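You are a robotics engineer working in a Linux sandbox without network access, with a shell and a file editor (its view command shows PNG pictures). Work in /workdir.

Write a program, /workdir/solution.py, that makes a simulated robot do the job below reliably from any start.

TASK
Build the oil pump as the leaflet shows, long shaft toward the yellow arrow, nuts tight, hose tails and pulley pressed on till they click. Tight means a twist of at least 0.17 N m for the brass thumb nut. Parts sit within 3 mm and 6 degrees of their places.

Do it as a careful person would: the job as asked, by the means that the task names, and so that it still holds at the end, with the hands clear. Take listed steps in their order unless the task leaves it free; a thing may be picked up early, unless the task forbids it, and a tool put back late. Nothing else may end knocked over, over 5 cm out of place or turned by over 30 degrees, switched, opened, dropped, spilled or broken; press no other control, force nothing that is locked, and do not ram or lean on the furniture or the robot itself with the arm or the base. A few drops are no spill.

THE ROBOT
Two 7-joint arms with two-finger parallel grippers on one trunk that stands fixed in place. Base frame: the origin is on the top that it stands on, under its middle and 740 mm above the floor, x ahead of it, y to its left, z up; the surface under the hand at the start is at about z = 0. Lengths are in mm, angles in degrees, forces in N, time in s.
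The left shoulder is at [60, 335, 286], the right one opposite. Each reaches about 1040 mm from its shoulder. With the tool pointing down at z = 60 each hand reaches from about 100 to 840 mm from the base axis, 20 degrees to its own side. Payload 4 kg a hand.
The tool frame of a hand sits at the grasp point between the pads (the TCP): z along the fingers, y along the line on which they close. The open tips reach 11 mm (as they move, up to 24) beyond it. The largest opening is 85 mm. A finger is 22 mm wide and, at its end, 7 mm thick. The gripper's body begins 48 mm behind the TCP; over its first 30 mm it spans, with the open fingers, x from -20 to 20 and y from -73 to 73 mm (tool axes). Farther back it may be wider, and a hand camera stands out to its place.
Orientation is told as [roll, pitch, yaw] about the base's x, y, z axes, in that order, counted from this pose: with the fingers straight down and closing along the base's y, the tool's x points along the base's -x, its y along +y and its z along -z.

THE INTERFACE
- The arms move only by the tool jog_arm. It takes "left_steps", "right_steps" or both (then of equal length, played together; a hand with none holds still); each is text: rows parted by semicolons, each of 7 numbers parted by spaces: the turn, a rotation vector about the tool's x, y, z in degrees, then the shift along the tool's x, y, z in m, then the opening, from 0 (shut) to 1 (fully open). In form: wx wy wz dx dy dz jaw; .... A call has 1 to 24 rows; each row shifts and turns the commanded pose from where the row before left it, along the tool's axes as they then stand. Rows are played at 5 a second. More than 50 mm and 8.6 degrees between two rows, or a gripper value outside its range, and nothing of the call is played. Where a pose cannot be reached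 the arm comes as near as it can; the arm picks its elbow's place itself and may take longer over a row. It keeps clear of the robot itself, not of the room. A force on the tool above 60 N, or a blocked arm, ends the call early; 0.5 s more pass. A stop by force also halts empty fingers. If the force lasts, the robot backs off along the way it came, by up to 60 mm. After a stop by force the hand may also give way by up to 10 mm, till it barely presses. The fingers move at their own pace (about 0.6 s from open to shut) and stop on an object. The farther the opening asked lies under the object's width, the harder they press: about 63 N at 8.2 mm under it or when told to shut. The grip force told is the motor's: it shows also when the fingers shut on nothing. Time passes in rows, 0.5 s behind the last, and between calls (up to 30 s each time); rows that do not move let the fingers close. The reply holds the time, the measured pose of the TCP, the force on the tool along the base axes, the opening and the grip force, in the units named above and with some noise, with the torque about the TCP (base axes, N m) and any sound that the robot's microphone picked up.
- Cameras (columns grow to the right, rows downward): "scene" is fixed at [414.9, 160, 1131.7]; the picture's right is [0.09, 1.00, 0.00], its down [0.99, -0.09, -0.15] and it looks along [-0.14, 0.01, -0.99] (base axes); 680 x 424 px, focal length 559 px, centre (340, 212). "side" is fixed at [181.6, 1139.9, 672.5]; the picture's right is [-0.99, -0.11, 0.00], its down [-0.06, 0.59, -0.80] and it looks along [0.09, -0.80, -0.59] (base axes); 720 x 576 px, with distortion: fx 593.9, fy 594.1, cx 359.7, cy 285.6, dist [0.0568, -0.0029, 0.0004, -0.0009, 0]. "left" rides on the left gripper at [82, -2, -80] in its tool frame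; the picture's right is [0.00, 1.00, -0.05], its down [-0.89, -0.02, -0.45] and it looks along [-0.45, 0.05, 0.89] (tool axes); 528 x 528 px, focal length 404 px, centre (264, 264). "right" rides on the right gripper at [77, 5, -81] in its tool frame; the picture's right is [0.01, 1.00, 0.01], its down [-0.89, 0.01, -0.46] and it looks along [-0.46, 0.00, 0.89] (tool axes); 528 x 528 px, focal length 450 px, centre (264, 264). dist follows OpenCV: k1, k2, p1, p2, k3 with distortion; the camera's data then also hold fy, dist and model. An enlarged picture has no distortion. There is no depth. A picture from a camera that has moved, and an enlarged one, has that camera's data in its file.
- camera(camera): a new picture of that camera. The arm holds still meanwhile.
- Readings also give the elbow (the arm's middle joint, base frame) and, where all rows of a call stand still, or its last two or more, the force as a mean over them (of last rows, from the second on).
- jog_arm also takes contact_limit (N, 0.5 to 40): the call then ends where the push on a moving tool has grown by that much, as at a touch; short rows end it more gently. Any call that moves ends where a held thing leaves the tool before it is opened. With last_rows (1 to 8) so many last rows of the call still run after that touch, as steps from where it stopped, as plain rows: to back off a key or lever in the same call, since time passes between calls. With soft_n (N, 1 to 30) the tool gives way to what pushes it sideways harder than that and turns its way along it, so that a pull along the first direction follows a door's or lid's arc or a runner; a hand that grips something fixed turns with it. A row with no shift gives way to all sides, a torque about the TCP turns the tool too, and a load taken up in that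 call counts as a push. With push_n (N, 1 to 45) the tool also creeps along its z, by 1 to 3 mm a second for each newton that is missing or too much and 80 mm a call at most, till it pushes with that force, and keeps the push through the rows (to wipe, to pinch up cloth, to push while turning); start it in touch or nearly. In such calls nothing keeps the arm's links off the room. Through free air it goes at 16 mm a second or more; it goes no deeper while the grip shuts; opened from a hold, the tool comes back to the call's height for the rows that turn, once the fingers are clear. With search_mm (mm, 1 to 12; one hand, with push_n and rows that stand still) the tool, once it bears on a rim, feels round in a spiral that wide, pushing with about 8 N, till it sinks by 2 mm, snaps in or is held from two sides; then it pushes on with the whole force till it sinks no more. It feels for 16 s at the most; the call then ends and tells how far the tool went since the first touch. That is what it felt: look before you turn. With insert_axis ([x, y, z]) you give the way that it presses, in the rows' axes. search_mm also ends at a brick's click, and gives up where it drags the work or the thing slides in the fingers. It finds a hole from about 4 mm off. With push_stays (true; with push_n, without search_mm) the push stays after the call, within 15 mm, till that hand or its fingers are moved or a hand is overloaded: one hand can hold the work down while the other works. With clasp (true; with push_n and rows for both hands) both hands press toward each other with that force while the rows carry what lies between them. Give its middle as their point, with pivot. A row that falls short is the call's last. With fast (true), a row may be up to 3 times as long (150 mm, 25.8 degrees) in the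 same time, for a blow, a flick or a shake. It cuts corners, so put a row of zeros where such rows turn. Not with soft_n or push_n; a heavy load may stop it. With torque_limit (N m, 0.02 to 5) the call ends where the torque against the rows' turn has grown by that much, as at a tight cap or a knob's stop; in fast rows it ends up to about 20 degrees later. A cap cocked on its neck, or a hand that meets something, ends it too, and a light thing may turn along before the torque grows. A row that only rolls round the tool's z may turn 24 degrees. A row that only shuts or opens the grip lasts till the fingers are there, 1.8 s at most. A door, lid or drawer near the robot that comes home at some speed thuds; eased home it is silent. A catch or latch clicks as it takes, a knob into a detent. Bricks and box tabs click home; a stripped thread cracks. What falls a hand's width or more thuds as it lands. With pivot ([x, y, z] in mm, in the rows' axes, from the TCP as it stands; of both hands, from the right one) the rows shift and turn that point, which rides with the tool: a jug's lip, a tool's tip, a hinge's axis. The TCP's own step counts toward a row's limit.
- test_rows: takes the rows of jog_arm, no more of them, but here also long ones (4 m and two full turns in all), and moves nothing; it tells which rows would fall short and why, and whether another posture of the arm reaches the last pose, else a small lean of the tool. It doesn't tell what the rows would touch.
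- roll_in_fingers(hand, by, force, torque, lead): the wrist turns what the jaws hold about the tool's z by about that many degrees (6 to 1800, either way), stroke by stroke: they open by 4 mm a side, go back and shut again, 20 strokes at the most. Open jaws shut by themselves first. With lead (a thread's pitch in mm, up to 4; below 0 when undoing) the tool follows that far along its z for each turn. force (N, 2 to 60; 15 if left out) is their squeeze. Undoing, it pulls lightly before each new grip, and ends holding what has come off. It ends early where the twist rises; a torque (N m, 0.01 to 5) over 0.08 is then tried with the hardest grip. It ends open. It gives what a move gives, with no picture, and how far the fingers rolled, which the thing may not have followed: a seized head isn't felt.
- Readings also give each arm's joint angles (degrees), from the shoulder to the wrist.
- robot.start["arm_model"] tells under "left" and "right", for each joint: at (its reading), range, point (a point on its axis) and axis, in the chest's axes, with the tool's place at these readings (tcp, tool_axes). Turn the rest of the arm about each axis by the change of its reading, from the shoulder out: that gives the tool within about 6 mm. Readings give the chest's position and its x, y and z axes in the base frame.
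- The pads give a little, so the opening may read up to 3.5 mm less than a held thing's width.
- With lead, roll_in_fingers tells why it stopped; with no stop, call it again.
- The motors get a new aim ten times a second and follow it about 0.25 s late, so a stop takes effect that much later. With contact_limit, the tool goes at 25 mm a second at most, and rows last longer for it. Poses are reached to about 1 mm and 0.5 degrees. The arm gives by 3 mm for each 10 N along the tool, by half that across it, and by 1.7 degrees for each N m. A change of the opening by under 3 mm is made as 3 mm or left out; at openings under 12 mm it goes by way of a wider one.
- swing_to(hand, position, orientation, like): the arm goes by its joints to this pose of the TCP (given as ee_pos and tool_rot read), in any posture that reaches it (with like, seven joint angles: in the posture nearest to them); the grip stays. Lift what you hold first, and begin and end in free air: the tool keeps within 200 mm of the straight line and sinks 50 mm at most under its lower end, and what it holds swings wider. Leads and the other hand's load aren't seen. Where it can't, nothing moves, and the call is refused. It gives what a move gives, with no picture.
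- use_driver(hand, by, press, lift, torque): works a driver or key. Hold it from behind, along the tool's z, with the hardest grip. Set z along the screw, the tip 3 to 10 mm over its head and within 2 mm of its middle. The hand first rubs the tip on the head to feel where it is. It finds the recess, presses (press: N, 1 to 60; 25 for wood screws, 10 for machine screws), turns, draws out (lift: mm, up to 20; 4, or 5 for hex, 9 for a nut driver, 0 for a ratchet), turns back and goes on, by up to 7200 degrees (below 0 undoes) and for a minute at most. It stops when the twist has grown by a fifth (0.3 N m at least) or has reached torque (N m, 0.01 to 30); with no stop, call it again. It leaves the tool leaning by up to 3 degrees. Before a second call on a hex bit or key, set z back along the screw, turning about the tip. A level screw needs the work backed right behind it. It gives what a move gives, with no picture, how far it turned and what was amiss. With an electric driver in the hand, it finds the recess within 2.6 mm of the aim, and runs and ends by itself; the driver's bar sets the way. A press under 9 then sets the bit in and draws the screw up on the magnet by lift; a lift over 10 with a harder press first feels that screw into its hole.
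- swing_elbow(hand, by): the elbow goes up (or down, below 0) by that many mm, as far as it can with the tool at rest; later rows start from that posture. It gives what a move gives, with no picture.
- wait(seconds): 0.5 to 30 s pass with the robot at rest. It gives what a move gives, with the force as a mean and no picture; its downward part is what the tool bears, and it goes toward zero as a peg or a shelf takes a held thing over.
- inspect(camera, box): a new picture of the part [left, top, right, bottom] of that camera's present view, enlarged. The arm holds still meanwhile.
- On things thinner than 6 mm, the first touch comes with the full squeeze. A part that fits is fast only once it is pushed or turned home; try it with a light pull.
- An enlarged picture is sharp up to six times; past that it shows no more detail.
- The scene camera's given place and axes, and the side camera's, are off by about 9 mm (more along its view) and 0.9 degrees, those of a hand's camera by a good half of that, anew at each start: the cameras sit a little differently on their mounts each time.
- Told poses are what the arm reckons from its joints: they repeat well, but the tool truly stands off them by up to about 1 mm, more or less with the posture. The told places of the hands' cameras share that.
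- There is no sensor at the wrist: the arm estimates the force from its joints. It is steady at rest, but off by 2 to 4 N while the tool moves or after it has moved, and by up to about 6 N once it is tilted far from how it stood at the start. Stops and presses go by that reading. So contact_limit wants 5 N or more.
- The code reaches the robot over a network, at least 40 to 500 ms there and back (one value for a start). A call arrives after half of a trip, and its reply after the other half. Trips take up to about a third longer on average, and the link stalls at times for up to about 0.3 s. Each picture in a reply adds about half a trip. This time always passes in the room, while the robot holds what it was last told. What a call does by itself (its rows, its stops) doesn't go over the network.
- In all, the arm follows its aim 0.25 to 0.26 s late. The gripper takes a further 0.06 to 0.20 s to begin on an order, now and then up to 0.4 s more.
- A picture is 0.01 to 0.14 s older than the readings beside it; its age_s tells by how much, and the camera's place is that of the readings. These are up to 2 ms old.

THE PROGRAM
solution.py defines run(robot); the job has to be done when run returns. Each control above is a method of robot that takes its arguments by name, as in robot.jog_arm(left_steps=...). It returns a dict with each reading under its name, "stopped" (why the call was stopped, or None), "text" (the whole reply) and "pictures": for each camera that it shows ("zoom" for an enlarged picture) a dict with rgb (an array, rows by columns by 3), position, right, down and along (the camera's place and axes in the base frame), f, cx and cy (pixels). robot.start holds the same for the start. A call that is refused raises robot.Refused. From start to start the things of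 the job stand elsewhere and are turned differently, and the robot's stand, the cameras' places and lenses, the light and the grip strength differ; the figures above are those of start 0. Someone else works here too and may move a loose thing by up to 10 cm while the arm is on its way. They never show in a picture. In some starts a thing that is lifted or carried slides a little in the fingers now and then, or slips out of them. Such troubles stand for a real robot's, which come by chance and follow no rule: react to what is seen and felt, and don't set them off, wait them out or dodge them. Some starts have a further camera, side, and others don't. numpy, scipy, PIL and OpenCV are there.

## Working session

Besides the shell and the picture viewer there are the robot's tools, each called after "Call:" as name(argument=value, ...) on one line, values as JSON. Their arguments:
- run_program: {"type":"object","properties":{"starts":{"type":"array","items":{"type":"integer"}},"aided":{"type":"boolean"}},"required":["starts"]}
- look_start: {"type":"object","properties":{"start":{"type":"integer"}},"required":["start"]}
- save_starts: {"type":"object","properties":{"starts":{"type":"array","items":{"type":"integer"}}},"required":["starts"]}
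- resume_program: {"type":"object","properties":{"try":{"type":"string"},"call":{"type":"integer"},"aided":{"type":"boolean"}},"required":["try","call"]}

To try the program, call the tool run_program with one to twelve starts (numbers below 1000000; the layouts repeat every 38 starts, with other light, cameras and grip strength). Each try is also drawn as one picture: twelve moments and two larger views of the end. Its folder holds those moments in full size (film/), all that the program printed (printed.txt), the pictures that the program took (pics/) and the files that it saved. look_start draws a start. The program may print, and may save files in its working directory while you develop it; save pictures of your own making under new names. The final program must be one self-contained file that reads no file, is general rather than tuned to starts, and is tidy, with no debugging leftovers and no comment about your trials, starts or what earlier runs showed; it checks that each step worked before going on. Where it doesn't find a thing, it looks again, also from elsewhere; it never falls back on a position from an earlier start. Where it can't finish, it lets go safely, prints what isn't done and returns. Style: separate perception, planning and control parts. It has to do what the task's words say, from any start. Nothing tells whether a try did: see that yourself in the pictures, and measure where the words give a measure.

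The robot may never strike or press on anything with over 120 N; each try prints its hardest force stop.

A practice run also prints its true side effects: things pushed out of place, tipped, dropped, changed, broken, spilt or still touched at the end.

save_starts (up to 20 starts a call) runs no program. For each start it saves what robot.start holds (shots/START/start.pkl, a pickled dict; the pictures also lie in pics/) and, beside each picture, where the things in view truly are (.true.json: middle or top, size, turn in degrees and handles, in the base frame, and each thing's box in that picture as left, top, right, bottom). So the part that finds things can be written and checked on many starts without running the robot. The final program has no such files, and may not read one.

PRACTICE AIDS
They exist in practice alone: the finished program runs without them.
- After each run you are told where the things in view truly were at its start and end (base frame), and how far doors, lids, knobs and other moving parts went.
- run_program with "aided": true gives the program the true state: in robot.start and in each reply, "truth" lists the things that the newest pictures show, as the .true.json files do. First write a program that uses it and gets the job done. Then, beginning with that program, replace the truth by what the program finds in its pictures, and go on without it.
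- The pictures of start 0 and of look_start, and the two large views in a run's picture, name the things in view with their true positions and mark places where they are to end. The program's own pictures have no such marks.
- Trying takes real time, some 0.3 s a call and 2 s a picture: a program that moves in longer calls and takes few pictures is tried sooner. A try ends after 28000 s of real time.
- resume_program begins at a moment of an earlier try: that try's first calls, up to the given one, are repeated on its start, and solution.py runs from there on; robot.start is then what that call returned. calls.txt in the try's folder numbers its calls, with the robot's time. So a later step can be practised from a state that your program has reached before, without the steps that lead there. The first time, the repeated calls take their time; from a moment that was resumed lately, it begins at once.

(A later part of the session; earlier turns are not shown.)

```bash
cd /workdir; cat src/70_cell.py src/60_arm.py
```

```text
class Workcell:
    """Both arms and what they know of the bench: moving about, and looking for things."""

    def __init__(self, robot):
        self.robot = robot
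        self.arms = {hand: Arm(robot, hand) for hand in HANDS}
        self.scene = None
        self.last_used = None

    @property
    def ready_arms(self):
        return [arm for arm in self.arms.values() if arm.pump_pose is not None]

    def other(self, arm):
        return next(other for other in self.arms.values() if other is not arm)

    def go(self, arm, goal, above_bench=150.0):
        """Brings a hand to a pose in free air, after the other arm has made way."""
        scene, idle = self.scene, self.other(arm)
        route = plan_route(scene, arm, goal, scene.bench + above_bench)
        if idle is self.last_used or arm_gap(swept_spheres(idle.kinematics, [idle.joints]), route.spheres) < 50:
            retreat = plan_parking(scene, idle, route.spheres)
            if arm_gap(retreat.spheres, swept_spheres(arm.kinematics, [arm.joints])) < 25:
                arm.travel(plan_parking(scene, arm, retreat.spheres))
                route = plan_route(scene, arm, goal, scene.bench + above_bench)
                retreat = plan_parking(scene, idle, route.spheres)
            idle.travel(retreat)
        self.last_used = arm
        if arm.pump_pose is not None:
            scene.anchor(arm.pump_pose)
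        if not arm.travel(route):
            arm.shunned.append(goal)
            raise Setback(f"the {arm.hand} hand did not get where it was sent")

    def without_robot(self, view, arm=None, margin=8):
        """The view with the arms, and the fingers of the hand that took it, marked as of no use."""
        for each in self.arms.values():
            centres, radii = each.spheres()
            view.hide_spheres(centres[:UPPER_ARM + 3] if each is arm else centres, radii + margin)
        if arm:
            view.usable &= ~view.cover([arm.fingers()], margin / 2)
        return view

    def get_ready(self):
        """Finds the pump's base and lets each hand measure it."""
        pictures = self.robot.start["pictures"]
        for attempt in range(3):
            if not self.ready_arms:
                if attempt:
                    pictures = {name: self.robot.camera(camera=name)["pictures"][name] for name in pictures}
                self.find_pump(pictures)
            for arm in sorted(self.arms.values(), key=lambda arm: gap(arm.pose, self.scene.pump.pose)[0]):
                if arm not in self.ready_arms:
                    with contextlib.suppress(Setback):
                        self.calibrate(arm, 105 - 25 * attempt)
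        if not self.ready_arms:
            raise Setback("the pump's base could not be measured")

    def find_pump(self, pictures):
        views = {name: self.without_robot(View(picture), self.arms.get(name), 12) for name, picture in pictures.items()}
        evidence = [View(picture) for picture in pictures.values()]
        score, x, y, yaw = spot_pump(evidence)
        for arm, swing in itertools.product(self.arms.values(), (1, -2)):
            if score > 0.14:
                break
            rotation = turn(X * (-25 if arm.hand == "left" else 25) * swing) @ arm.pose[:3, :3]
            arm.move(pose(arm.pose[:3, 3], rotation))
            evidence.append(arm.look())
            score, x, y, yaw = spot_pump(evidence)
        if score == 0:
            raise Setback("the pump's base was not found")
        shoulders = [arm.kinematics.shoulder for arm in self.arms.values()]
        self.scene = scene = Scene(Body("base", pose((x, y, 28), turn(Z * yaw)), 0.96), shoulders)
        for name in sorted(views, key=lambda name: (name in HANDS, name)):
            bare, top = bare_bench(views[name], scene.relief.likely_bench(scene.bench))
            scene.relief.widen(views[name], top, scene.bench)
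            scene.relief.carve(views[name], bare, scene.bench, 8 if name in HANDS else 20)
        scene.relief.lower([scene.pump.middle, 0 * X] + shoulders, (150, 130, 130, 130), (0, 0, 0, 0))
        for arm in self.arms.values():
            centres, radii = arm.spheres()
            scene.relief.lower(centres, radii + 20, centres[:, 2] - radii - 20)

    def calibrate(self, arm, spin):
        """Measures the base, by sight and touch, together with the seat of this hand's camera."""
        scene = self.scene
        left, middle, right = calibration_poses(scene, arm.kinematics, spin)
        arm.jaw, views, pad_views = 30.0, [], []
        for tool in sorted([left, right], key=arm.reluctance) + [middle]:
            self.go(arm, tool, 160)
            arm.grip(arm.jaw)
            views.append(self.without_robot(arm.look(scene.pump.middle, 90), arm))
            pads = Body("pads", arm.pose, shape=pads_shape(arm.opening))
            pad_views.append((arm.look(pads.middle, 32), pads))
        results = [(*calibrate(views, scene.pump, *pair, 15), pair) for pair in pad_views]
        base, correction, pair = max(results, key=lambda result: result[0].score)
        if base.score < 0.5:
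            raise Setback("the pump's base was not recognised")
        scene.pump, arm.correction, arm.jaw = base, correction, 8.0
        _, tool = plan_touch(scene, arm, base.world([(0, 24, 0), (0, -24, 0)]), arm.jaw)
        if tool is not None:
            self.go(arm, shifted(tool, 60 * Z), 100)
            arm.move(shifted(tool, 7 * Z), 20)
            if not arm.approach(shifted(tool, -8 * Z), 1.5, 6):
                arm.press(6, lambda: arm.pose[2, 3] < tool[2, 3] - 8)
                felt = base.at(shifted(base.pose, Z * (arm.pose[2, 3] - tool[2, 3])))
                result = calibrate(views, felt, *pair, 0.01)
                if result[0].score > base.score - 0.15:
                    scene.pump, arm.correction = result
            arm.rise(60)
        arm.pump_pose = scene.pump.pose

    def watch(self, arm):
        """Takes a sharp view from where the hand is, and brings the scene up to date with it."""
        scene = self.scene
        arm.rest()
        view = self.without_robot(arm.look_sharply(), arm, 4)
        bare, top = bare_bench(view, scene.relief.likely_bench(scene.bench))
        if bare.any():
            Finder(view, bare, scene).update()
        known = view.cover([scene.pump] + scene.loose, 12) & view.usable
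        if not scene.fitted:
            scene.relief.widen(view, top, scene.bench)
        scene.relief.carve(view, bare | known, scene.bench, 2)
        return view

    def search(self, centre, spread, kinds, most_views):
        """Looks over the bench, first near a centre, until all parts of these kinds are known."""
        scene, grid = self.scene, self.scene.relief.grid
        points = grid.points(scene.bench)
        away = np.linalg.norm((points - centre)[..., :2], axis=-1)
        interest = np.exp(-away / spread) + 0.01 * np.exp(-away / 500)
        for count in range(most_views):
            if all(map(scene.knows_all, kinds)):
                break
            low = morph(scene.relief.height < 100, cv2.MORPH_DILATE, 3)
            weights = interest * np.where(low, 1.0, 0.1) * morph(scene.relief.bench, cv2.MORPH_DILATE, 8)
            target = points[np.unravel_index(ndimage.gaussian_filter(weights, 10).argmax(), grid.shape)]
            options, distance = [], min(490, 280 + spread + 60 * count)
            for arm in self.ready_arms:
                cost, route = plan_vantage(scene, arm, target, distance, points[::3, ::3].reshape(-1, 3),
                                           weights[::3, ::3].ravel())
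                options.append((cost - 8 * (arm is self.last_used), arm, route))
            cost, arm, route = min(options, key=rating)
            interest[np.linalg.norm(points - target, axis=-1) < 130] *= 0.4
            if cost < 100:
                arm.jaw = WIDEST
                arm.shunned.append(route.goal)
                with contextlib.suppress(Setback):
                    self.go(arm, route.goal, LOOK_OUT)
                view = self.watch(arm)
                view.usable = morph(view.usable, cv2.MORPH_ERODE, 25)
                interest[view.shows(view.project(points), 60) & (unit(view.eye - points)[..., 2] > 0.65)] *= 0.08


# ======================================================================================
# Control
# ======================================================================================

class Setback(Exception):
    """A step did not work out and has to be tried anew."""


class Dropped(Setback):
    """The part has left the fingers."""

    def __init__(self, body):
        super().__init__(f"the {PARTS[body.kind].name} slipped out of the fingers")
        self.body = body


@dataclass
class Load:
    """A part in the fingers."""
    body: Body                # in the tool's frame, as the camera sees it
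    bias: np.ndarray          # from there to where it truly is
    width: float

    @property
    def pose(self):
        return self.body.pose @ self.bias


class Arm:
    """One arm with its gripper and camera."""

    def __init__(self, robot, hand):
        self.robot, self.hand = robot, hand
        self.kinematics = Kinematics(robot.start, hand)
        self.jaw, self.load = WIDEST, None
        self.clicked = False      # whether the part in work was heard to click
        self._read(robot.start)
        self.aim = self.pose      # the commanded pose, from which the tool hangs as on a spring
        self.correction = np.eye(4)
        self.lens = View(robot.start["pictures"][hand])
        self.mount = inverse(self.pose) @ self.lens.told
        self.lens.usable = ~self.lens.cover([self.fingers()], 4)
        self.pump_pose = None     # where this arm reckons the pump to be
        self.shunned = []         # tool poses that did not work

    def _read(self, reply):
        rotation = Rotation.from_euler("xyz", reply[f"{self.hand}_tool_rot"], degrees=True).as_matrix()
        self.pose = pose(reply[f"{self.hand}_ee_pos"], rotation @ TOOL_DOWN)
        self.joints = np.array(reply[f"{self.hand}_joint angles"], float)
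        self.force = np.array(reply[f"{self.hand}_force"], float)
        self.opening = float(reply[f"{self.hand}_opening"])
        self.stopped = reply["stopped"]
        self.clicked |= any(sound in reply["text"].partition("heard:")[2] for sound in ("snap", "click"))

    def call(self, control, path=(), **arguments):
        """Gives an order that moves the aim along a path, and notices if the part in the fingers gets lost."""
        self._read(getattr(self.robot, control)(**arguments))
        if self.stopped:
            self.aim = nearest_on(path, self.pose) if "line" in self.stopped else self.pose
            if gap(self.aim, self.pose)[0] > 2 + np.linalg.norm(self.force) / 3:
                self.aim = self.pose
        elif path:
            self.aim = path[-1]
        if self.load and self.opening < self.load.width - 2.5:
            load, self.load = self.load, None
            self.grip(0)
            if self.opening < 3:
                raise Dropped(load.body.at(self.pose @ load.pose))
            self.load = Load(load.body, load.bias, self.opening)

    def play(self, poses, **options):
        """Aims at one tool pose after the other, one to a row.  Tells whether all rows were played."""
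        for k in range(0, len(poses), 24):
            path, rows = [self.aim] + poses[k:k + 24], []
            for a, b in itertools.pairwise(path):
                step = inverse(a) @ b
                numbers = (*turn_vector(step[:3, :3]), *step[:3, 3] / 1000, self.jaw / WIDEST)
                rows.append(" ".join(f"{number:.6f}" for number in numbers))
            self.call("jog_arm", path, **{f"{self.hand}_steps": "; ".join(rows)}, **options)
            if self.stopped or max(gap(self.pose, self.aim)) > 15:
                return False
        return True

    def reckon(self):
        """In free air the tool is at its aim but for a little play; this keeps the two from drifting apart."""
        self.aim = blend(self.aim, self.pose, 0.4 if max(gap(self.aim, self.pose)) < 1.5 else 1.0)

    def move(self, goal, step=ROW_MM):
        self.play(straight(self.aim, goal, step) + [goal])
        self.reckon()

    def approach(self, goal, step, force):
        """Moves toward a pose until a touch of this force.  Tells whether it got there."""
        return self.play(straight(self.aim, goal, step), contact_limit=force) and gap(self.pose, goal)[0] < 2.5

    def rest(self):
        self.call("wait", seconds=0.5)

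    def swing(self, goal, posture, splits=2):
        """Goes to a pose joint by joint, in halves if need be; this sets the elbow upright.  Tells whether it could."""
        angles = Rotation.from_matrix(goal[:3, :3] @ TOOL_DOWN).as_euler("xyz", degrees=True)
        try:
            self.call("swing_to", [self.aim, goal], hand=self.hand, position=goal[:3, 3].round(2).tolist(),
                      orientation=angles.round(2).tolist(), like=posture.round(1).tolist())
        except self.robot.Refused:
            self.stopped, between = None, (self.joints + posture) / 2
            halfway = raised(self.kinematics.forward(between)[0], min(goal[2, 3], self.pose[2, 3]))
            stages = (self.kinematics.within_reach(halfway), between), (goal, posture)
            return splits > 0 and all(self.swing(*stage, splits - 1) for stage in stages)
        return not self.stopped

    def travel(self, route):
        """Follows a route: by rows, or by swings if rows would tip the elbow over.  Tells whether it arrived."""
        goal, height = route.goal, route.height
        path = transit(self.kinematics, self.joints, self.aim, goal, height, route.tuck)
        if not self.kinematics.keeps_elbow_up(self.joints, path):
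            height += 40
            if self.pose[2, 3] < height - 5:
                self.play(ascent(self.kinematics, self.pose, height))
            for stage in swing_stages(self.kinematics, self.joints, path, height):
                if not self.swing(*stage):
                    break
            if self.stopped:
                return False
            far = gap(self.pose, self.kinematics.within_reach(raised(goal, height)))[0] > 100
            path = transit(self.kinematics, self.joints, self.aim, goal, height, route.tuck * far)
        arrived = self.play(path + [goal])
        self.reckon()
        if arrived and max(gap(self.aim, goal)) > 2:
            self.move(goal, 12)
        return gap(self.pose, goal)[0] < 5

    def grip(self, opening):
        self.jaw = float(np.clip(opening, 0, WIDEST))
        self.play([self.aim])

    def rise(self, distance):
        self.move(shifted(self.pose, distance * Z), 20)

    def relax(self):
        """Takes all force off the tool."""
        if max(gap(self.aim, self.pose)) > 1:
            self.play(straight(self.aim, self.pose, 8))

    def wiggle(self, centre, radius, swing):
        """Bears down lightly while the tool circles, and swings to and fro about a point."""
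        start = shifted(self.aim, Z * (self.pose[2, 3] - self.aim[2, 3]))
        tools = [shifted(spun(start, centre, swing * np.sin(2 * phase)), radius * np.sin(phase) * level(344 * phase))
                 for phase in np.linspace(0, np.pi, 24)]
        self.play([bearing_down(self.kinematics, tool, 3) for tool in tools])
        self.relax()

    def press(self, force, done):
        """Presses straight down ever harder, up to this force, until `done()`; then eases off."""
        self.relax()
        start, idle, trim = self.pose, self.force, np.zeros(3)
        for _ in range(20):
            push, moved = self.force - idle, (self.pose - start)[:3, 3]
            if done() or push[2] > force or np.linalg.norm(self.force) > 52:
                break
            trim += (0.4 * (push - np.clip(push, -1, 1)) - 0.5 * moved) * (1, 1, 0)
            lead = self.pose[2, 3] - self.aim[2, 3] + min(4.0, 1.2 + (force - push[2]) / 3)
            self.play([bearing_down(self.kinematics, shifted(start, trim + moved * Z), lead)] * 2)
        self.relax()

    def roll(self, angle, step=ROW_DEGREES, **options):
        """Turns the tool about its own axis.  Tells whether it got all the way."""
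        angles = np.linspace(0, angle, 1 + int(np.ceil(abs(angle) / step)))[1:]
        return self.play([self.aim @ pose(rotation=turn(Z * part)) for part in angles], **options)

    def fingers(self):
        return gripper(self.pose, self.opening, whole=False)

    def held(self):
        return self.load.body.at(self.pose @ self.load.pose)

    def let_go(self):
        """Opens the fingers, and lifts them clear of the part."""
        top = self.held().skin[:, 2].max()
        self.relax()
        self.load = None
        self.grip(self.opening + 8)
        self.rise(max(45, top + 15 - self.fingers().skin[:, 2].min()))

    def look(self, point=None, radius=None):
        """A new view from the hand: the whole picture, or enlarged round a point."""
        if point is None:
            return View(self.robot.camera(camera=self.hand)["pictures"][self.hand], self.correction)
        lens = self.lens.seen_from(self.pose @ self.mount @ self.correction)
        size = min(lens.usable.shape)
        half = int(np.clip(radius * lens.pixels_per_mm(point), size / 12, size / 2))
        u, v = np.clip(lens.project(point), half, size - half).astype(int).tolist()
        return self._enlarged([u - half, v - half, u + half, v + half])

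    def close_up(self, point, radius):
        """An enlarged view round a point, with the fingers marked as of no use."""
        view = self.look(point, radius)
        view.usable &= ~view.cover([self.fingers()])
        return view

    def look_sharply(self):
        """The whole picture at twice the detail."""
        size = min(self.lens.usable.shape)
        side = size * 6 // 11
        corners = itertools.product((0, size - side), repeat=2)
        tiles = [self._enlarged([u, v, u + side, v + side]) for u, v in corners]
        return stitched(self.look(), tiles)

    def _enlarged(self, box):
        return View(self.robot.inspect(camera=self.hand, box=box)["pictures"]["zoom"], self.correction)

    def spheres(self):
        return self.kinematics.spheres(self.joints)

    def distrust(self, tool):
        """The cost of a pose near which things have gone wrong."""
        return 40 * sum(d < 20 and a < 35 for d, a in (gap(tool, shunned) for shunned in self.shunned))

    def reluctance(self, tool):
        """The cost of bringing this hand to a pose from where it is."""
        return self.distrust(tool) + abs(self.kinematics.posture(tool) - self.joints).max() / 40
```

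```bash
cd /workdir; cat src/22_bench.py src/30_detect.py
```

```text
def disc(radius):
    return cv2.getStructuringElement(cv2.MORPH_ELLIPSE, (2 * max(1, round(radius)) + 1,) * 2)


def morph(mask, operation, radius):
    return cv2.morphologyEx(mask.astype(np.uint8), operation, disc(radius)).astype(bool)


def depth_in(mask):
    """Each pixel's distance from the nearest one outside the mask."""
    return cv2.distanceTransform(mask.astype(np.uint8), cv2.DIST_L2, cv2.DIST_MASK_PRECISE)


def tint(logs):
    """Red and blue against green, from the logarithms of a colour."""
    return logs[..., ::2] - logs[..., 1:2]


def bare_bench(view, likely):
    """Masks of the smooth, evenly coloured bench top: what looks like it, and what surely is.

    `likely` are points that mostly lie on it.
    """
    logs = np.log(cv2.GaussianBlur(view.rgb.astype(np.float32), (0, 0), 1.3) + 10)
    slope = np.sqrt(sum(cv2.Sobel(logs, cv2.CV_32F, *order, scale=1 / 8) ** 2 for order in ((1, 0), (0, 1))).sum(-1))
    pixels = view.project(likely)
    u, v = np.rint(pixels[view.shows(pixels)]).astype(int).T
    if len(u) < 120:
        return np.zeros_like(view.usable), np.zeros_like(view.usable)
    hue = tint(logs) - np.median(tint(logs[v, u]), axis=0)
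    even = (slope < np.clip(3.5 * np.percentile(slope[v, u], 40), 0.025, 0.045)) & (np.linalg.norm(hue, axis=-1) < 0.24)
    labels, count = ndimage.label(morph(even & view.usable, cv2.MORPH_OPEN, 2))
    sure = np.bincount(labels[v, u], minlength=count + 1) > max(120, 0.25 * len(u))
    sure[0] = False
    area = np.bincount(labels.ravel()) / view.pixels_per_mm(likely[view.shows(pixels)].mean(0)) ** 2
    means = np.array([ndimage.mean(layer, labels, np.arange(count + 1))
                      for layer in (hue[..., 0], hue[..., 1], logs[..., 1])])
    red, blue, light = means - means[:, [np.argmax(area * sure)]]
    alike = (abs(red + blue) < 0.045) & (red - blue < 0.12) & (blue - red < 0.06) & (area > 2500) & sure.any()
    alike &= np.where(area > 4e4, abs(light) < 0.7, (light > -0.35) & (light < 0.1))      # paper is lighter and bluer
    greyer = cv2.GaussianBlur(hue[..., 1] - hue[..., 0], (0, 0), 3) > 0.08
    return (sure | alike)[labels] & (labels > 0), sure[labels] & ~greyer


class Relief:
    """How high whatever stands on the bench can be at most: every line of sight to bare bench is free."""
    CELL = 10.0
    TOP = 500.0           # this high means a wall, or unknown
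    TALLEST = 300.0       # of things that stand on the bench

    def __init__(self, centre):
        self.grid = Grid(self.CELL)
        self.height = np.full(self.grid.shape, self.TOP)
        self.from_pump = np.linalg.norm(self.grid.xy - centre[:2], axis=-1)
        self.bench = self.from_pump < 120
        self._room = None

    @property
    def bare(self):
        return self.bench & (self.height == 0)

    def likely_bench(self, z):
        return self.grid.points(z)[self.bare if self.bare.sum() > 500 else abs(self.from_pump - 180) < 60]

    def widen(self, view, top, z):
        """Takes a mask of the bench top into the bench's outline."""
        pixels = view.project(self.grid.points(z))
        seen = view.shows(pixels) & (sample(top.astype(np.float32), pixels) > 0.5)
        hull = cv2.convexHull(np.argwhere(self.bench | morph(seen, cv2.MORPH_ERODE, 2))[:, ::-1].astype(np.int32))
        self.bench = cv2.fillConvexPoly(np.zeros(self.grid.shape, np.uint8), hull, 1).astype(bool)

    def carve(self, view, free, z, doubt):
        """Lowers the relief to the lines of sight through the free pixels, less a rim of `doubt` mm."""
        density = view.f / np.linalg.norm(view.at_height(view.centre, z) - view.eye)
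        free = morph(morph(free, cv2.MORPH_CLOSE, 15 * density), cv2.MORPH_ERODE, doubt * density)
        for height in np.arange(0, min(self.TOP, view.eye[2] - z - 20), self.CELL):
            cells = np.nonzero(self.height > height)
            pixels = view.project(np.column_stack([self.grid.xy[cells], np.full(len(cells[0]), z + height)]))
            seen = view.shows(pixels)
            u, v = np.rint(pixels[seen]).astype(int).T
            seen[seen] = free[v, u]
            self.height[cells[0][seen], cells[1][seen]] = height
        inland = self.bench | ndimage.binary_closing(self.height == 0, disc(18))
        self.height[inland] = np.minimum(self.height[inland], self.TALLEST)
        self._room = None

    def lower(self, centres, radii, heights):
        for centre, radius, height in zip(centres, radii, heights):
            under = np.linalg.norm(self.grid.xy - centre[:2], axis=-1) < radius
            self.height[under] = np.minimum(self.height[under], max(height, 0))
        self._room = None

    def room(self, points):
        """The distance from each point to the relief; negative inside it."""
        if self._room is None:
            solid = self.height[..., None] > np.arange(0, self.TOP, self.CELL) + self.CELL / 2
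            outside, inside = (np.float32(ndimage.distance_transform_edt(mask)) for mask in (~solid, solid))
            self._room = (outside - np.minimum(inside, 6)) * self.CELL
        layers = np.clip(np.rint(points[..., 2] / self.CELL), 0, self._room.shape[2] - 1).astype(int)
        return self._room[(*self.grid.index(points), layers)]


def materials(view, bare):
    """Masks of the materials, told by their colours against the bench round them."""
    logs = np.log(cv2.GaussianBlur(view.rgb.astype(np.float32), (0, 0), 1.3) + 10)
    weight = bare[::8, ::8].astype(np.float32)
    bench = cv2.GaussianBlur(logs[::8, ::8] * weight[..., None], (0, 0), 10) + 1e-3 * np.median(logs[bare], axis=0)
    bench /= cv2.GaussianBlur(weight, (0, 0), 10)[..., None] + 1e-3
    logs -= cv2.resize(bench, bare.shape[::-1])
    (red, blue), light = np.moveaxis(tint(logs), -1, 0), logs[..., 1]
    masks = {"wood": (red > 0.03) & (red - blue < 0.3) & (light < -0.25),
             "green": red < -0.25,
             "black": (blue - red > 0.08) & (red > -0.3) & (light < -0.35),
             "steel": (blue - red > 0.07) & (red > -0.27) & (light > -0.6),
             "bright": (blue - red > 0.07) & (red > -0.27) & (light > -0.33),
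             "brass": (red - blue > 0.35) | (blue < -0.15) & (red > -0.25)}
    return {name: mask & view.usable & ~bare for name, mask in masks.items()}


def expanses(mask, radius):
    """The parts of a mask that hold a disc of this radius."""
    return depth_in(depth_in(mask) <= radius) < 0.97 * radius


def lying_poses(kind, tilt):
    """The rotations in which a thing is tried at this tilt."""
    period = PARTS[kind].period if kind in PARTS else 180
    step, upright = 3 if SHAPES[kind].reach > 60 else 6, tilt % 180 == 0
    yaws = np.arange(0, (period or step) if upright else 360, step)
    rolls = (0, period / 2) if period and not upright else (0,)
    return [turn(Z * yaw) @ turn(Y * tilt) @ turn(Z * roll) for yaw in yaws for roll in rolls]


@dataclass(frozen=True)
class Family:
    """Things that look alike from afar."""
    kinds: tuple
    material: str
    size: float               # of the patch of material that gives one away
    least_share: float        # of the material in that patch
    lookalikes: tuple         # other things of that colour


FAMILIES = (
    Family(("block",), "wood", 170, 0.2, ("robot", "base")),
    Family(("cover",), "green", 110, 0.3, ("base",)),
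    Family(("case",), "steel", 130, 0.18, ("robot", "base")),
    Family(("pulley",), "black", 44, 0.25, ("robot", "base", "block", "cover")),
    Family(GEARS, "steel", 36, 0.15, ("robot", "bolts", "case", "cover")),
    Family(("nut", "hose tail", "bush"), "brass", 26, 0.15, ("arrow",)),
    Family(("dowel",), "bright", 9, 0.15,
           ("robot", "bolts", "case", "cover", "pulley", "long gear", "short gear", "nut", "hose tail", "bush")),
)


class Finder:
    """Finds the loose things in one view, and brings the scene up to date."""

    def __init__(self, view, bare, scene):
        self.view, self.bare, self.scene = view, bare, scene
        self.density = view.pixels_per_mm(view.at_height(view.centre, scene.bench))
        unknown = view.usable & ~bare & ~view.cover(scene.bodies(), 8)
        self.backdrop = expanses(unknown, 70 * self.density)      # the leaflet, the floor, a wall
        self.masks = materials(view, bare)

    def update(self):
        view, scene = self.view, self.scene
        scene.loose = [body for body in scene.loose if not self.gone(body)]
        trim = [Body(kind, scene.pump.pose, scene.pump.scale) for kind in ("arrow", "bolts")]
        for family in FAMILIES:
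            kinds = [kind for kind in family.kinds if scene.lacks(kind)]
            if kinds:
                known = [body for body in trim + scene.built() + scene.bodies() if body.kind in family.lookalikes]
                known += [body for body in scene.built() if body.kind in family.kinds]
                if family.size > 50 and scene.any_upset(kinds):
                    known.remove(scene.pump)
                mask = self.masks[family.material] & ~view.cover(known, 2.5)
                if family.material == "steel" or scene.any_upset(kinds):
                    mask &= ~self.backdrop
                for pixel in self.candidates(mask, self.ground(kinds, scene.bodies()), family):
                    self.explain(pixel, kinds, mask, family)

    def box(self, mask, size):
        """The mask's area in square mm within a square of this size round each pixel."""
        side = round(size * self.density) | 1
        return cv2.boxFilter(mask.astype(np.float32), -1, (side, side), borderType=cv2.BORDER_CONSTANT) * size ** 2

    def ground(self, kinds, others):
        """How well each pixel does as a loose thing's surroundings.  What has fallen may lie against the backdrop."""
        ground = ((self.bare | self.view.cover(others, 8)) & self.view.usable).astype(np.float32)
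        if self.scene.any_upset(kinds):
            ground[self.backdrop] = 0.6
        return ground

    def candidates(self, mask, ground, family):
        """Pixels in the middle of patches of the mask that have ground all round them."""
        view, size = self.view, family.size
        share = self.box(self.box(mask, size), size / 2) * 4 / size ** 4
        inner = self.box(view.usable, size + 24)
        surrounded = (self.box(ground, size + 70) - self.box(ground, size + 24)
                      > (0.35 if size > 50 else 0.55) * (self.box(view.usable, size + 70) - inner))
        side = round(size * self.density / 2) | 1
        highest = share == cv2.dilate(share, np.ones((side, side), np.uint8))
        share *= highest & surrounded & (inner > 0.55 * (size + 24) ** 2)
        for _ in range(14):
            _, top, _, pixel = cv2.minMaxLoc(share)
            if top < family.least_share:
                break
            cv2.circle(share, pixel, int(0.8 * max(size, 20) * self.density), 0, -1)
            yield np.array(pixel, float)

    def shown(self, body):
        return self.view.shows(self.view.project(body.world(body.shape.surface))).mean()

    def gone(self, body):
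        return (self.shown(body) > 0.5 and self.bare[self.view.cover([body])].mean() > 0.4
                and edge_support(body, self.view, tolerance=2.0)[0] < 0.4)

    def explain(self, pixel, kinds, mask, family):
        """Enters the thing that lies at a pixel, if any, in the scene."""
        view, scene = self.view, self.scene
        spot = view.at_height(pixel, scene.bench) if family.size > 50 else scene.ground_along(view, pixel)
        sight = np.linspace(view.at_height(pixel, scene.bench), view.at_height(pixel, spot[2] + 90), 25)
        known = [body for body in scene.loose if body.kind in family.kinds and body.distance(sight).min() < 3]
        others = [body for body in scene.bodies() if body not in known]
        reach = max(SHAPES[kind].reach for kind in kinds)
        near = view.around(pixel, 1.2 * reach * view.pixels_per_mm(spot))
        mask = mask & near & ~view.cover([body for body in others if body.kind in family.kinds], 1)
        options, mirrors, shade = [], family.material in ("steel", "bright"), mask.astype(np.float32)

        def consider(guess, doubt, bonus):
            body = measure_loose(guess, [view], others, doubt)
            merit = self.merit(body, mask, mirrors, others)
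            if merit:
                options.append((merit + bonus, body))

        for body in known:
            if body.kind in kinds:
                surplus = sum(other.kind == body.kind for other in scene.loose) > scene.lacks(body.kind)
                consider(body, 6, 0.05 + body.lead - 0.25 * surplus)
        leeway = 12 + reach / (2 if reach > 100 else 6)
        edges = EdgeField(view if mirrors else view.marked(mask), spot, 1.4 * reach + leeway,
                          1.1 if reach < 60 else 40 / reach)
        for tilts, bonus in ((USUAL_TILTS, 0.05), (ODD_TILTS, 0.0)):
            if tilts is ODD_TILTS and (kinds == ["dowel"] and "dowel" not in scene.upset
                                       or any(merit > 1.45 for merit, _ in options)):
                break
            for kind, tilt in [(kind, tilt) for kind in kinds for tilt in tilts.get(kind, ())]:
                guesses = [edges.slide(self.laid(kind, rotation, pixel, spot), leeway, others)
                           for rotation in lying_poses(kind, tilt)]
                for guess in () if mirrors else guesses:
                    inside = guess.middle + (guess.skin - guess.middle) * (0.8 if reach > 60 else 1.0)
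                    guess.score *= sample(shade, view.project(inside)[None]).mean() ** 2
                likeliest = best(guesses)
                consider(likeliest, 0, bonus)
                if 70 < tilt < 110:
                    consider(best(guess for guess in guesses if guess.axis @ likeliest.axis < -0.5), 0, bonus)
        if (family.size > 50 and scene.any_upset(kinds) and all(merit < 1.45 for merit, _ in options)
                and scene.relief.bench[scene.relief.grid.index(spot)]):
            consider(measure_propped(self.laid(kinds[0], np.eye(3), pixel, spot), view), 0, -0.05)
        if options:
            merit, found = max(options, key=rating)
            rivals = [rival for rival, body in options if body.kind != found.kind]
            found.lead = min(0.2, merit - max(rivals, default=0))
            if self.shown(found) > (0.6 if family.size > 50 else 0.8):
                scene.loose = [body for body in scene.loose if body not in known] + [found]

    def laid(self, kind, rotation, pixel, spot):
        """A thing that rests at the spot's height and has its middle on the pixel's line of sight."""
        body = Body(kind, pose(spot, rotation), self.scene.pump.scale)
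        in_block = kind == "dowel" and rotation[2, 2] > 0.99 and 12 < spot[2] - self.scene.bench < 24
        body = resting(body, spot[2] - BLOCK_SOCKET * body.scale * in_block)
        return body.at(shifted(body.pose, self.view.at_height(pixel, body.middle[2]) - body.middle))

    def merit(self, body, mask, mirrors, others):
        """How well a body explains the edges and a patch of its material; 0 if it is not to be believed."""
        view = self.view
        patch = view.cover([body]) & view.usable
        ring = view.cover([body], 22) & ~view.cover([body], 10) & view.usable
        if self.shown(body) < 0.3 or not ring.any():
            return 0.0
        filled, explained = mask[patch].mean(), mask[patch].sum() / max(mask.sum(), 1)
        ground = self.ground([body.kind], others)[ring].mean()
        least = np.clip(1.05 - filled * explained ** 0.5, 0.25, 0.6)
        if self.backdrop[ring].mean() > 0.1 and ground < 0.95:
            least = 0.49
        elif body.kind == "dowel":
            least = 0.3 if is_upright(body) and body.pose[2, 3] > self.scene.bench + 3 else 0.42
        elif mirrors or body.kind == "cover":
            least = np.clip(least, 0.33, 0.42)
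        if (body.score < least or filled < (0.4 if body.reach > 60 else 0.1) or explained < 0.5
                or self.bare[patch].mean() > 0.35 or ground < (0.72 if body.kind == "dowel" else 0.5)
                or min(other.distance(body.middle[None])[0] for other in others) < 0.5):
            return 0.0
        return body.score + explained * (1.0 if mirrors else filled)
```

```bash
cd /workdir; cat src/45_path.py; sed -n 1,260p src/50_plan.py
```

```text
ROW_MM, ROW_DEGREES = 46.0, 8.4
HOVER = 90.0              # how far behind a grasp the hand stops to look
LOOK_OUT = 250.0          # the least height above the bench at which it travels while it searches


def straight(a, b, step=ROW_MM):
    """Poses from a (left out) to b, one for each row."""
    distance, angle = gap(a, b)
    count = max(1, int(np.ceil(max(distance / step, angle / ROW_DEGREES))))
    return [blend(a, b, k / count) for k in range(1, count + 1)]


def paced(poses):
    """Resamples a dense path into rows, with a short last one to settle on."""
    cost = np.cumsum([0] + [max(d / ROW_MM, a / ROW_DEGREES) + 1e-6
                            for d, a in map(gap, poses, poses[1:])])
    ease = min(0.3, cost[-1] / 2)
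    marks = np.r_[np.linspace(0, cost[-1] - ease, int(np.ceil(cost[-1] - ease)) + 1)[1:], cost[-1]]
    places = np.interp(marks, cost, np.arange(len(poses)))
    steps = np.minimum(places.astype(int), len(poses) - 2)
    return [blend(poses[k], poses[k + 1], place - k) for k, place in zip(steps, places)]


def raised(tool, height):
    return shifted(tool, Z * max(0.0, height - tool[2, 3]))


def ascent(kinematics, tool, height):
    """A path up to a height: straight, as far as the arm reaches."""
    return [kinematics.within_reach(above) for above in straight(tool, raised(tool, height))]


def nearest_on(path, tool):
    between = [blend(a, b, share) for a, b in itertools.pairwise(path) for share in np.linspace(0, 1, 21)]
    return min(between, key=lambda other: np.hypot(*gap(other, tool)))


def bearing_down(kinematics, tool, lead):
    """The aim, so many mm lower, with which a tool presses straight down: the arm gives outward as well as up."""
    outward = (tool[:3, 3] - kinematics.shoulder) * (1, 1, 0)
    return shifted(tool, -lead * (Z + outward / max(1100.0, np.linalg.norm(outward) / 0.42)))


def transit(kinematics, joints, start, goal, height, tuck=0.0):
    """A path that rises to `height`, swings round the shoulder with the elbow up, and sinks onto the goal.

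    Halfway it is drawn toward the shoulder by the share `tuck` of its reach beyond the folded arm's.
    """
    first, last = raised(start, height), raised(goal, height)
    begin, end = kinematics.posture(first), kinematics.posture(last)
    begin = joints + wrap((flipped(begin) if begin[5] * joints[5] < 0 else begin) - joints)
    offsets = [inverse(kinematics.forward(q)[0]) @ p for q, p in ((begin, first), (end, last))]
    middle = []
    for share in np.linspace(0, 1, 3 + int(np.abs(end - begin).max() / 8)):
        tool = kinematics.forward(begin + share * (end - begin))[0] @ blend(*offsets, share)
        line = first[2, 3] + share * (last[2, 3] - first[2, 3])
        outward = (tool[:3, 3] - kinematics.shoulder) * (1, 1, 0)
        inward = tuck * np.sin(np.pi * share) * max(0.0, np.linalg.norm(outward) - 290)
        middle.append(kinematics.within_reach(shifted(raised(tool, line), -inward * unit(outward))))
    up, down = (ascent(kinematics, tool, height) for tool in (start, goal))
    return paced([start] + up + middle + down[::-1] + [goal])


def swing_stages(kinematics, joints, path, height):
    """Pairs of tool pose and posture along a path, so close that swings from one to the next stay near it."""
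    tools = [kinematics.within_reach(raised(tool, height)) for tool in path]
    points = np.array([tool[:3, 3] for tool in tools])
    for count in range(1, 6):
        stages = [tools[max(0, len(tools) * k // count - 1)] for k in range(1, count + 1)]
        evenly = np.linspace(joints, kinematics.posture(tools[-1]), count + 1)[1:]
        postures = [min(posture, flipped(posture), key=lambda option: np.linalg.norm(option - even))
                    for posture, even in zip(map(kinematics.posture, stages), evenly)]
        pairs = list(itertools.pairwise([joints] + postures))
        halfway = [kinematics.forward((a + b) / 2)[0][:3, 3] for a, b in pairs]
        strays = [np.linalg.norm(points - point, axis=1).min() for point in halfway[count > 1:]]
        if max(abs(a[0] - b[0]) for a, b in pairs) < 90 and max(*strays, height - halfway[0][2]) < 40:
            break
    return zip(stages, postures)


class Scene:
    """What is known of the bench: the pump as built so far, the loose parts and the rest."""

    def __init__(self, pump, shoulders):
        self.pump = pump
        self.mast = mast()
        self.fixed = self.mast + [column(shoulder) for shoulder in shoulders]
        self.relief = Relief(pump.middle)
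        self.loose = []
        self.upset = set()    # kinds of which one may have fallen over
        self.doubts = []      # places where a part was expected and not got
        self.fitted = {}      # (kind, place): pose in the pump's nominal frame

    @property
    def bench(self):
        return self.pump.world((0, 0, -BASE_HEIGHT))[2]

    def anchor(self, frame):
        """Puts the pump at this pose, and what lies on the bench at the height that goes with it."""
        for body in self.loose:
            body.pose = shifted(body.pose, Z * (frame[2, 3] - self.pump.pose[2, 3]))
        self.pump = self.pump.at(frame)

    def bodies(self, but=None):
        return [body for body in [self.pump] + self.fixed + self.loose if body is not but]

    def seat(self, kind, place, height=None, yaw=0.0):
        """A part at its place in the pump, seated or with its underside at another nominal height."""
        height = PARTS[kind].home if height is None else height
        rotation = self.pump.pose[:3, :3] @ turn(Z * yaw)
        return Body(kind, pose(self.pump.world((*place, height)), rotation), self.pump.scale)

    def built(self):
        return [self.seat(kind, place, yaw=heading(frame[:, 0])) for (kind, place), frame in self.fitted.items()]

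    def lacks(self, kind):
        """How many things of a kind are still about on the bench."""
        return 1 if kind == "block" else sum((kind, place) not in self.fitted for place in PARTS[kind].places)

    def any_upset(self, kinds):
        return not self.upset.isdisjoint(kinds)

    def doubted(self, body):
        return sum(np.linalg.norm(body.middle - place) < 15 for place in self.doubts)

    def knows_all(self, kind):
        return sum(body.kind == kind and self.doubted(body) < 2 for body in self.loose) >= self.lacks(kind)

    def ground_along(self, view, pixel):
        """Where a small thing seen at this pixel rests: on the pump, another large thing or the bench."""
        carriers = [self.pump] + [body for body in self.loose if body.reach > 60]
        for height in (COVER_TOP + BASE_HEIGHT, CASE_TOP + BASE_HEIGHT, BASE_HEIGHT,
                       CASE_TOP, BLOCK_HEIGHT, COVER_TOP - CASE_TOP, PLATE_HEIGHT):
            z = self.bench + height * self.pump.scale
            probes = view.at_height(pixel, z + 10) - np.outer((11, 8.5), Z)
            if any(under < 0 < over for under, over in (body.distance(probes) for body in carriers)):
                return view.at_height(pixel, z)
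        return view.at_height(pixel, self.bench)

    def yaw_of(self, body):
        return heading(body.pose[:, 0]) - heading(self.pump.pose[:, 0])

    def build_in(self, kind, place, body):
        self.fitted[kind, place] = pose((*place, PARTS[kind].home), turn(Z * self.yaw_of(body)))
        shape = base_shape()
        for (name, _), frame in self.fitted.items():
            shape.include(SHAPES[name], frame)
        self.pump = Body("base", self.pump.pose, self.pump.scale, shape=shape)

    def clearance(self, tool, opening, but=None, enough=12.0):
        """The room round the hand at this pose, up to `enough`."""
        hand = gripper(tool, opening)
        points = hand.world(hand.shape.surface)
        spare = np.where(hand.shape.surface[:, 2] < -40, 0, enough + 2)
        room = min(enough, (points[:, 2] - self.bench + spare).min())
        for body in self.bodies(but):
            if room > 0 and hand.distance(body.middle[None])[0] < body.reach + room:
                room = min(room, hand.clearance(body))
        return room

    def room(self, points):
        """Each point's distance from the leaflet, the mast, the walls and the like."""
        foot, pole = (body.distance(points) for body in self.mast)
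        return np.min([self.relief.room(points - Z * self.bench), foot + 25, pole], 0)

    def crowding(self, kinematics, joints, berth=15):
        """By how many mm an arm in this posture lacks room."""
        centres, radii = kinematics.spheres(joints)
        lack = radii + berth - self.room(centres)
        return max(0.0, lack[UPPER_ARM:].max(), lack[COLUMN:UPPER_ARM].max() / 4)


def arm_gap(spheres, other_spheres):
    (centres, radii), (other_centres, other_radii) = spheres, other_spheres
    return (np.linalg.norm(centres[:, None] - other_centres, axis=-1) - radii[:, None] - other_radii).min()


@dataclass
class Route:
    goal: np.ndarray
    height: float
    tuck: float
    spheres: tuple            # what the arm sweeps on the way
    crowding: float           # the most that it meets there
    cost: float


def plan_route(scene, arm, goal, lowest):
    """The lowest route to a goal that passes over the parts and keeps clear of what is tall."""
    kinematics, load = arm.kinematics, arm.load.body.skin[::5] if arm.load else np.zeros((1, 3))
    carried = np.vstack([gripper(pose(), arm.jaw).skin, load])
    path = transit(kinematics, arm.joints, arm.pose, goal, lowest)
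    hang = max(-(carried @ tool[2, :3]).min() for tool in path)
    lowest = max(lowest, max(body.skin[:, 2].max() for body in [scene.pump] + scene.loose) + 15 + hang)
    chosen = None
    for rise, tuck in itertools.product(range(0, 301, 75), (0.0, 0.5, 0.9)):
        cost = rise / 15 + 8 * tuck
        if chosen is None or cost < chosen.cost and (rise == 0 or lowest + rise < 480):
            path = transit(kinematics, arm.joints, arm.pose, goal, lowest + rise, tuck)
            postures = [kinematics.posture(tool) for tool in path]
            lacks = np.array([(scene.crowding(kinematics, joints), 170 - kinematics.trespass(tool),
                               25 - scene.room(apply(tool, load)).min(), 8 * kinematics.overbend(joints))
                              for tool, joints in zip(path, postures)])
            cost += (np.maximum(lacks, 0) ** 2).sum() / 60
            if chosen is None or cost < chosen.cost:
                chosen = Route(goal, lowest + rise, tuck, swept_spheres(kinematics, postures), lacks[:, 0].max(), cost)
    return chosen


def swept_spheres(kinematics, postures):
    spheres = [kinematics.spheres(joints) for joints in postures]
    return (np.vstack([centres[COLUMN:] for centres, _ in spheres]),
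            np.concatenate([radii[COLUMN:] for _, radii in spheres]))


def best_route(scene, arm, options, lowest):
    """(cost, route) to the best of some (cost, tool pose), cheapest first.  A crowded way there adds to the cost."""
    chosen, allowed = (np.inf, None), max(25.0, scene.crowding(arm.kinematics, arm.joints) + 5)
    for cost, tool in itertools.islice(options, 10):
        if cost >= chosen[0]:
            break
        route = plan_route(scene, arm, tool, lowest)
        chosen = min(chosen, (cost + max(0.0, route.crowding - allowed) ** 2 / 4, route), key=rating)
    return chosen


def plan_parking(scene, arm, busy):
    """A route for an idle arm to a place that is clear of the room, of the pump and of the spheres `busy`."""
    kinematics = arm.kinematics

    def option(azimuth, radius, spin):
        place = kinematics.shoulder * (1, 1, 0) + level(azimuth) * radius + Z * 370
        tool = pose(place, turn(Z * (azimuth + 180 + spin)) @ TOOL_DOWN)
        joints = kinematics.posture(tool)
        room = arm_gap(swept_spheres(kinematics, [joints]), busy)
        away = np.linalg.norm((place - scene.pump.middle)[:2])
        return (scene.crowding(kinematics, joints, 35) ** 2 + 6 * max(0.0, 60 - room) - 0.15 * min(room, 250)
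                - 0.05 * min(away, 400) - 0.03 * min(kinematics.trespass(tool), 800)
                + abs(joints - arm.joints).max() / 15, tool)

    options = [min((option(azimuth, radius, spin) for radius in (230, 300, 380) for spin in (-80, 0, 80)), key=rating)
               for azimuth in np.arange(-60, 136, 15) * np.sign(kinematics.shoulder[1])]
    return best_route(scene, arm, sorted(options, key=rating), scene.bench + 225)[1]


def plan_vantage(scene, arm, target, distance, points, weights):
    """(cost, route) to the arm's best place for seeing weighted points round a target."""
    options = []
    for lean, yaw in itertools.product(leans(20, 38), range(0, 360, 30)):
        rotation = lean @ turn(Z * yaw) @ TOOL_DOWN
        lens = arm.lens.seen_from(pose(target - distance * rotation[:, 2], rotation @ turn(X * -6)))
        tool = lens.pose @ inverse(arm.mount)
        joints = arm.kinematics.posture(tool)
        crowding = scene.crowding(arm.kinematics, joints)
        if arm.kinematics.margin(joints) >= 3 and tool[2, 3] >= scene.bench + 150 and crowding < 15:
            seen = (weights * unit(lens.eye - points)[:, 2] ** 2) @ lens.shows(lens.project(points), 35)
            options.append((arm.reluctance(tool) + angle_between(tool[:3, 2], -Z) / 20 + 3 * crowding
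                            + trespass_cost(arm.kinematics, tool) - 100 * seen / weights.sum(), tool))
    roomy = ((cost, tool) for cost, tool in sorted(options, key=rating) if scene.clearance(tool, WIDEST, None, 40) > 39)
    return best_route(scene, arm, roomy, scene.bench + LOOK_OUT)


def calibration_poses(scene, kinematics, apart):
    """Tool poses that show the pump's base from three sides, so many degrees apart."""
    centre = scene.pump.pose[:3, 3]
    azimuth, poses = heading(centre - kinematics.shoulder), []
    for spin, distance in ((-apart, 140), (0, 190), (apart, 140)):
        rotations = [turn(level(azimuth + 90) * lean) @ turn(Z * (azimuth + 180 + spin)) @ TOOL_DOWN
                     for lean in range(-40, 41, 5)]
        poses.append(min((pose(centre - distance * rotation[:, 2], rotation) for rotation in rotations),
                         key=lambda tool: reach_cost(kinematics, tool)
                         + scene.crowding(kinematics, kinematics.posture(tool))))
    return poses


def plan_touch(scene, arm, points, opening, loose=None):
    """(cost, tool pose) of the arm's best way to lay its fingertips on one of some points of the pump or a part."""
    tip, options = fingertip(opening), []
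    for point, spin, lean in itertools.product(points, range(0, 360, 30), range(-40, 41, 10)):
        rotation = turn(Z * (heading(point - arm.kinematics.shoulder) + spin)) @ TOOL_DOWN @ turn(Y * lean)
        corner = (-np.sign(rotation[2, 0].round(3)) * (PAD_HALF - PAD_CORNER), 0, tip - PAD_CORNER)
        tool = pose(point + PAD_CORNER * Z - rotation @ corner, rotation)
        options.append((reach_cost(arm.kinematics, tool) + arm.reluctance(tool) + abs(lean) / 2, tool))
    chosen = (np.inf, None)
    for cost, tool in sorted(options, key=rating):
        if cost + room_cost(9) >= chosen[0]:
            break
        room = scene.clearance(tool, opening, loose, 9) if loose else scene.clearance(shifted(tool, 8 * Z), opening) - 3
        chosen = min(chosen, (cost + room_cost(room) + crowding_cost(scene, arm, tool), tool), key=rating)
    return chosen


def plan_drag(scene, body):
    """Points on top of a hemmed-in part, and the level step that takes the part farthest into the open."""
    around = np.vstack([circle(body.reach + extra, 0) for extra in (0, 10, 20, 30)]) + body.middle

    def hindrance(step):
        swept = np.vstack([body.skin + share * step + 3 * Z for share in (0.3, 1.0)])
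        return 5e-4 * np.linalg.norm(body.middle + step - scene.pump.middle) + sum(
            np.mean(other.distance(around + step) < 0) - min(0.0, other.distance(swept).min()) / 20
            for other in scene.bodies(body))

    def top(offset):
        line = body.middle + offset + np.outer(np.arange(0, body.reach + 1, 0.5), Z)
        return line[np.argmax(body.distance(line) > 0)]

    step = min(18 * level(np.arange(0, 360, 15)), key=hindrance)
    tops = [top(share * step) for share in (0, 0.25, 0.5)]
    return [point for point in tops if point[2] > tops[0][2] - 1], step


def plan_stroke(scene, arm, tool):
    """How far back and how far forward the hand is free to roll about its own axis from this pose."""
    kinematics, ends = arm.kinematics, []
    crowded = max(10.0, scene.crowding(kinematics, arm.joints) + 5)
    for way in (-10, 10):
        joints, angle = arm.joints, 0
        while abs(angle) < 300:
            rolled = tool @ pose(rotation=turn(Z * (angle + way)))
            joints, hand = kinematics.follow(joints, [rolled])[0], gripper(rolled, 33)
            if (kinematics.margin(joints) < min(-5.0, kinematics.margin(arm.joints) - 2) or abs(joints[2]) > 40
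                    or scene.crowding(kinematics, joints) > crowded or min(map(hand.clearance, scene.fixed)) < 12):
                break
            angle += way
        ends.append(angle)
    return ends


def pad_reach(direction, tip):
    """How far a pad reaches from the TCP along a direction in the tool's frame."""
    return (PAD_HALF - PAD_CORNER) * abs(direction[0]) + (tip - PAD_CORNER) * direction[2] + PAD_CORNER


def pinch_pose(body, pinch, rotation, support, zone):
    """The tool pose with this rotation that gets most of the pads on the pinch, and how many mm that is.

    `zone` is the range of the pinch's distance from the pads' middle line, and its greatest depth from their tips.
    """
    tip, point = fingertip(pinch.width * body.scale), body.world(pinch.point)
    x, depth = np.meshgrid(np.arange(zone[0], zone[1] + 0.1, 0.5), np.arange(2, zone[2], 0.25))
```

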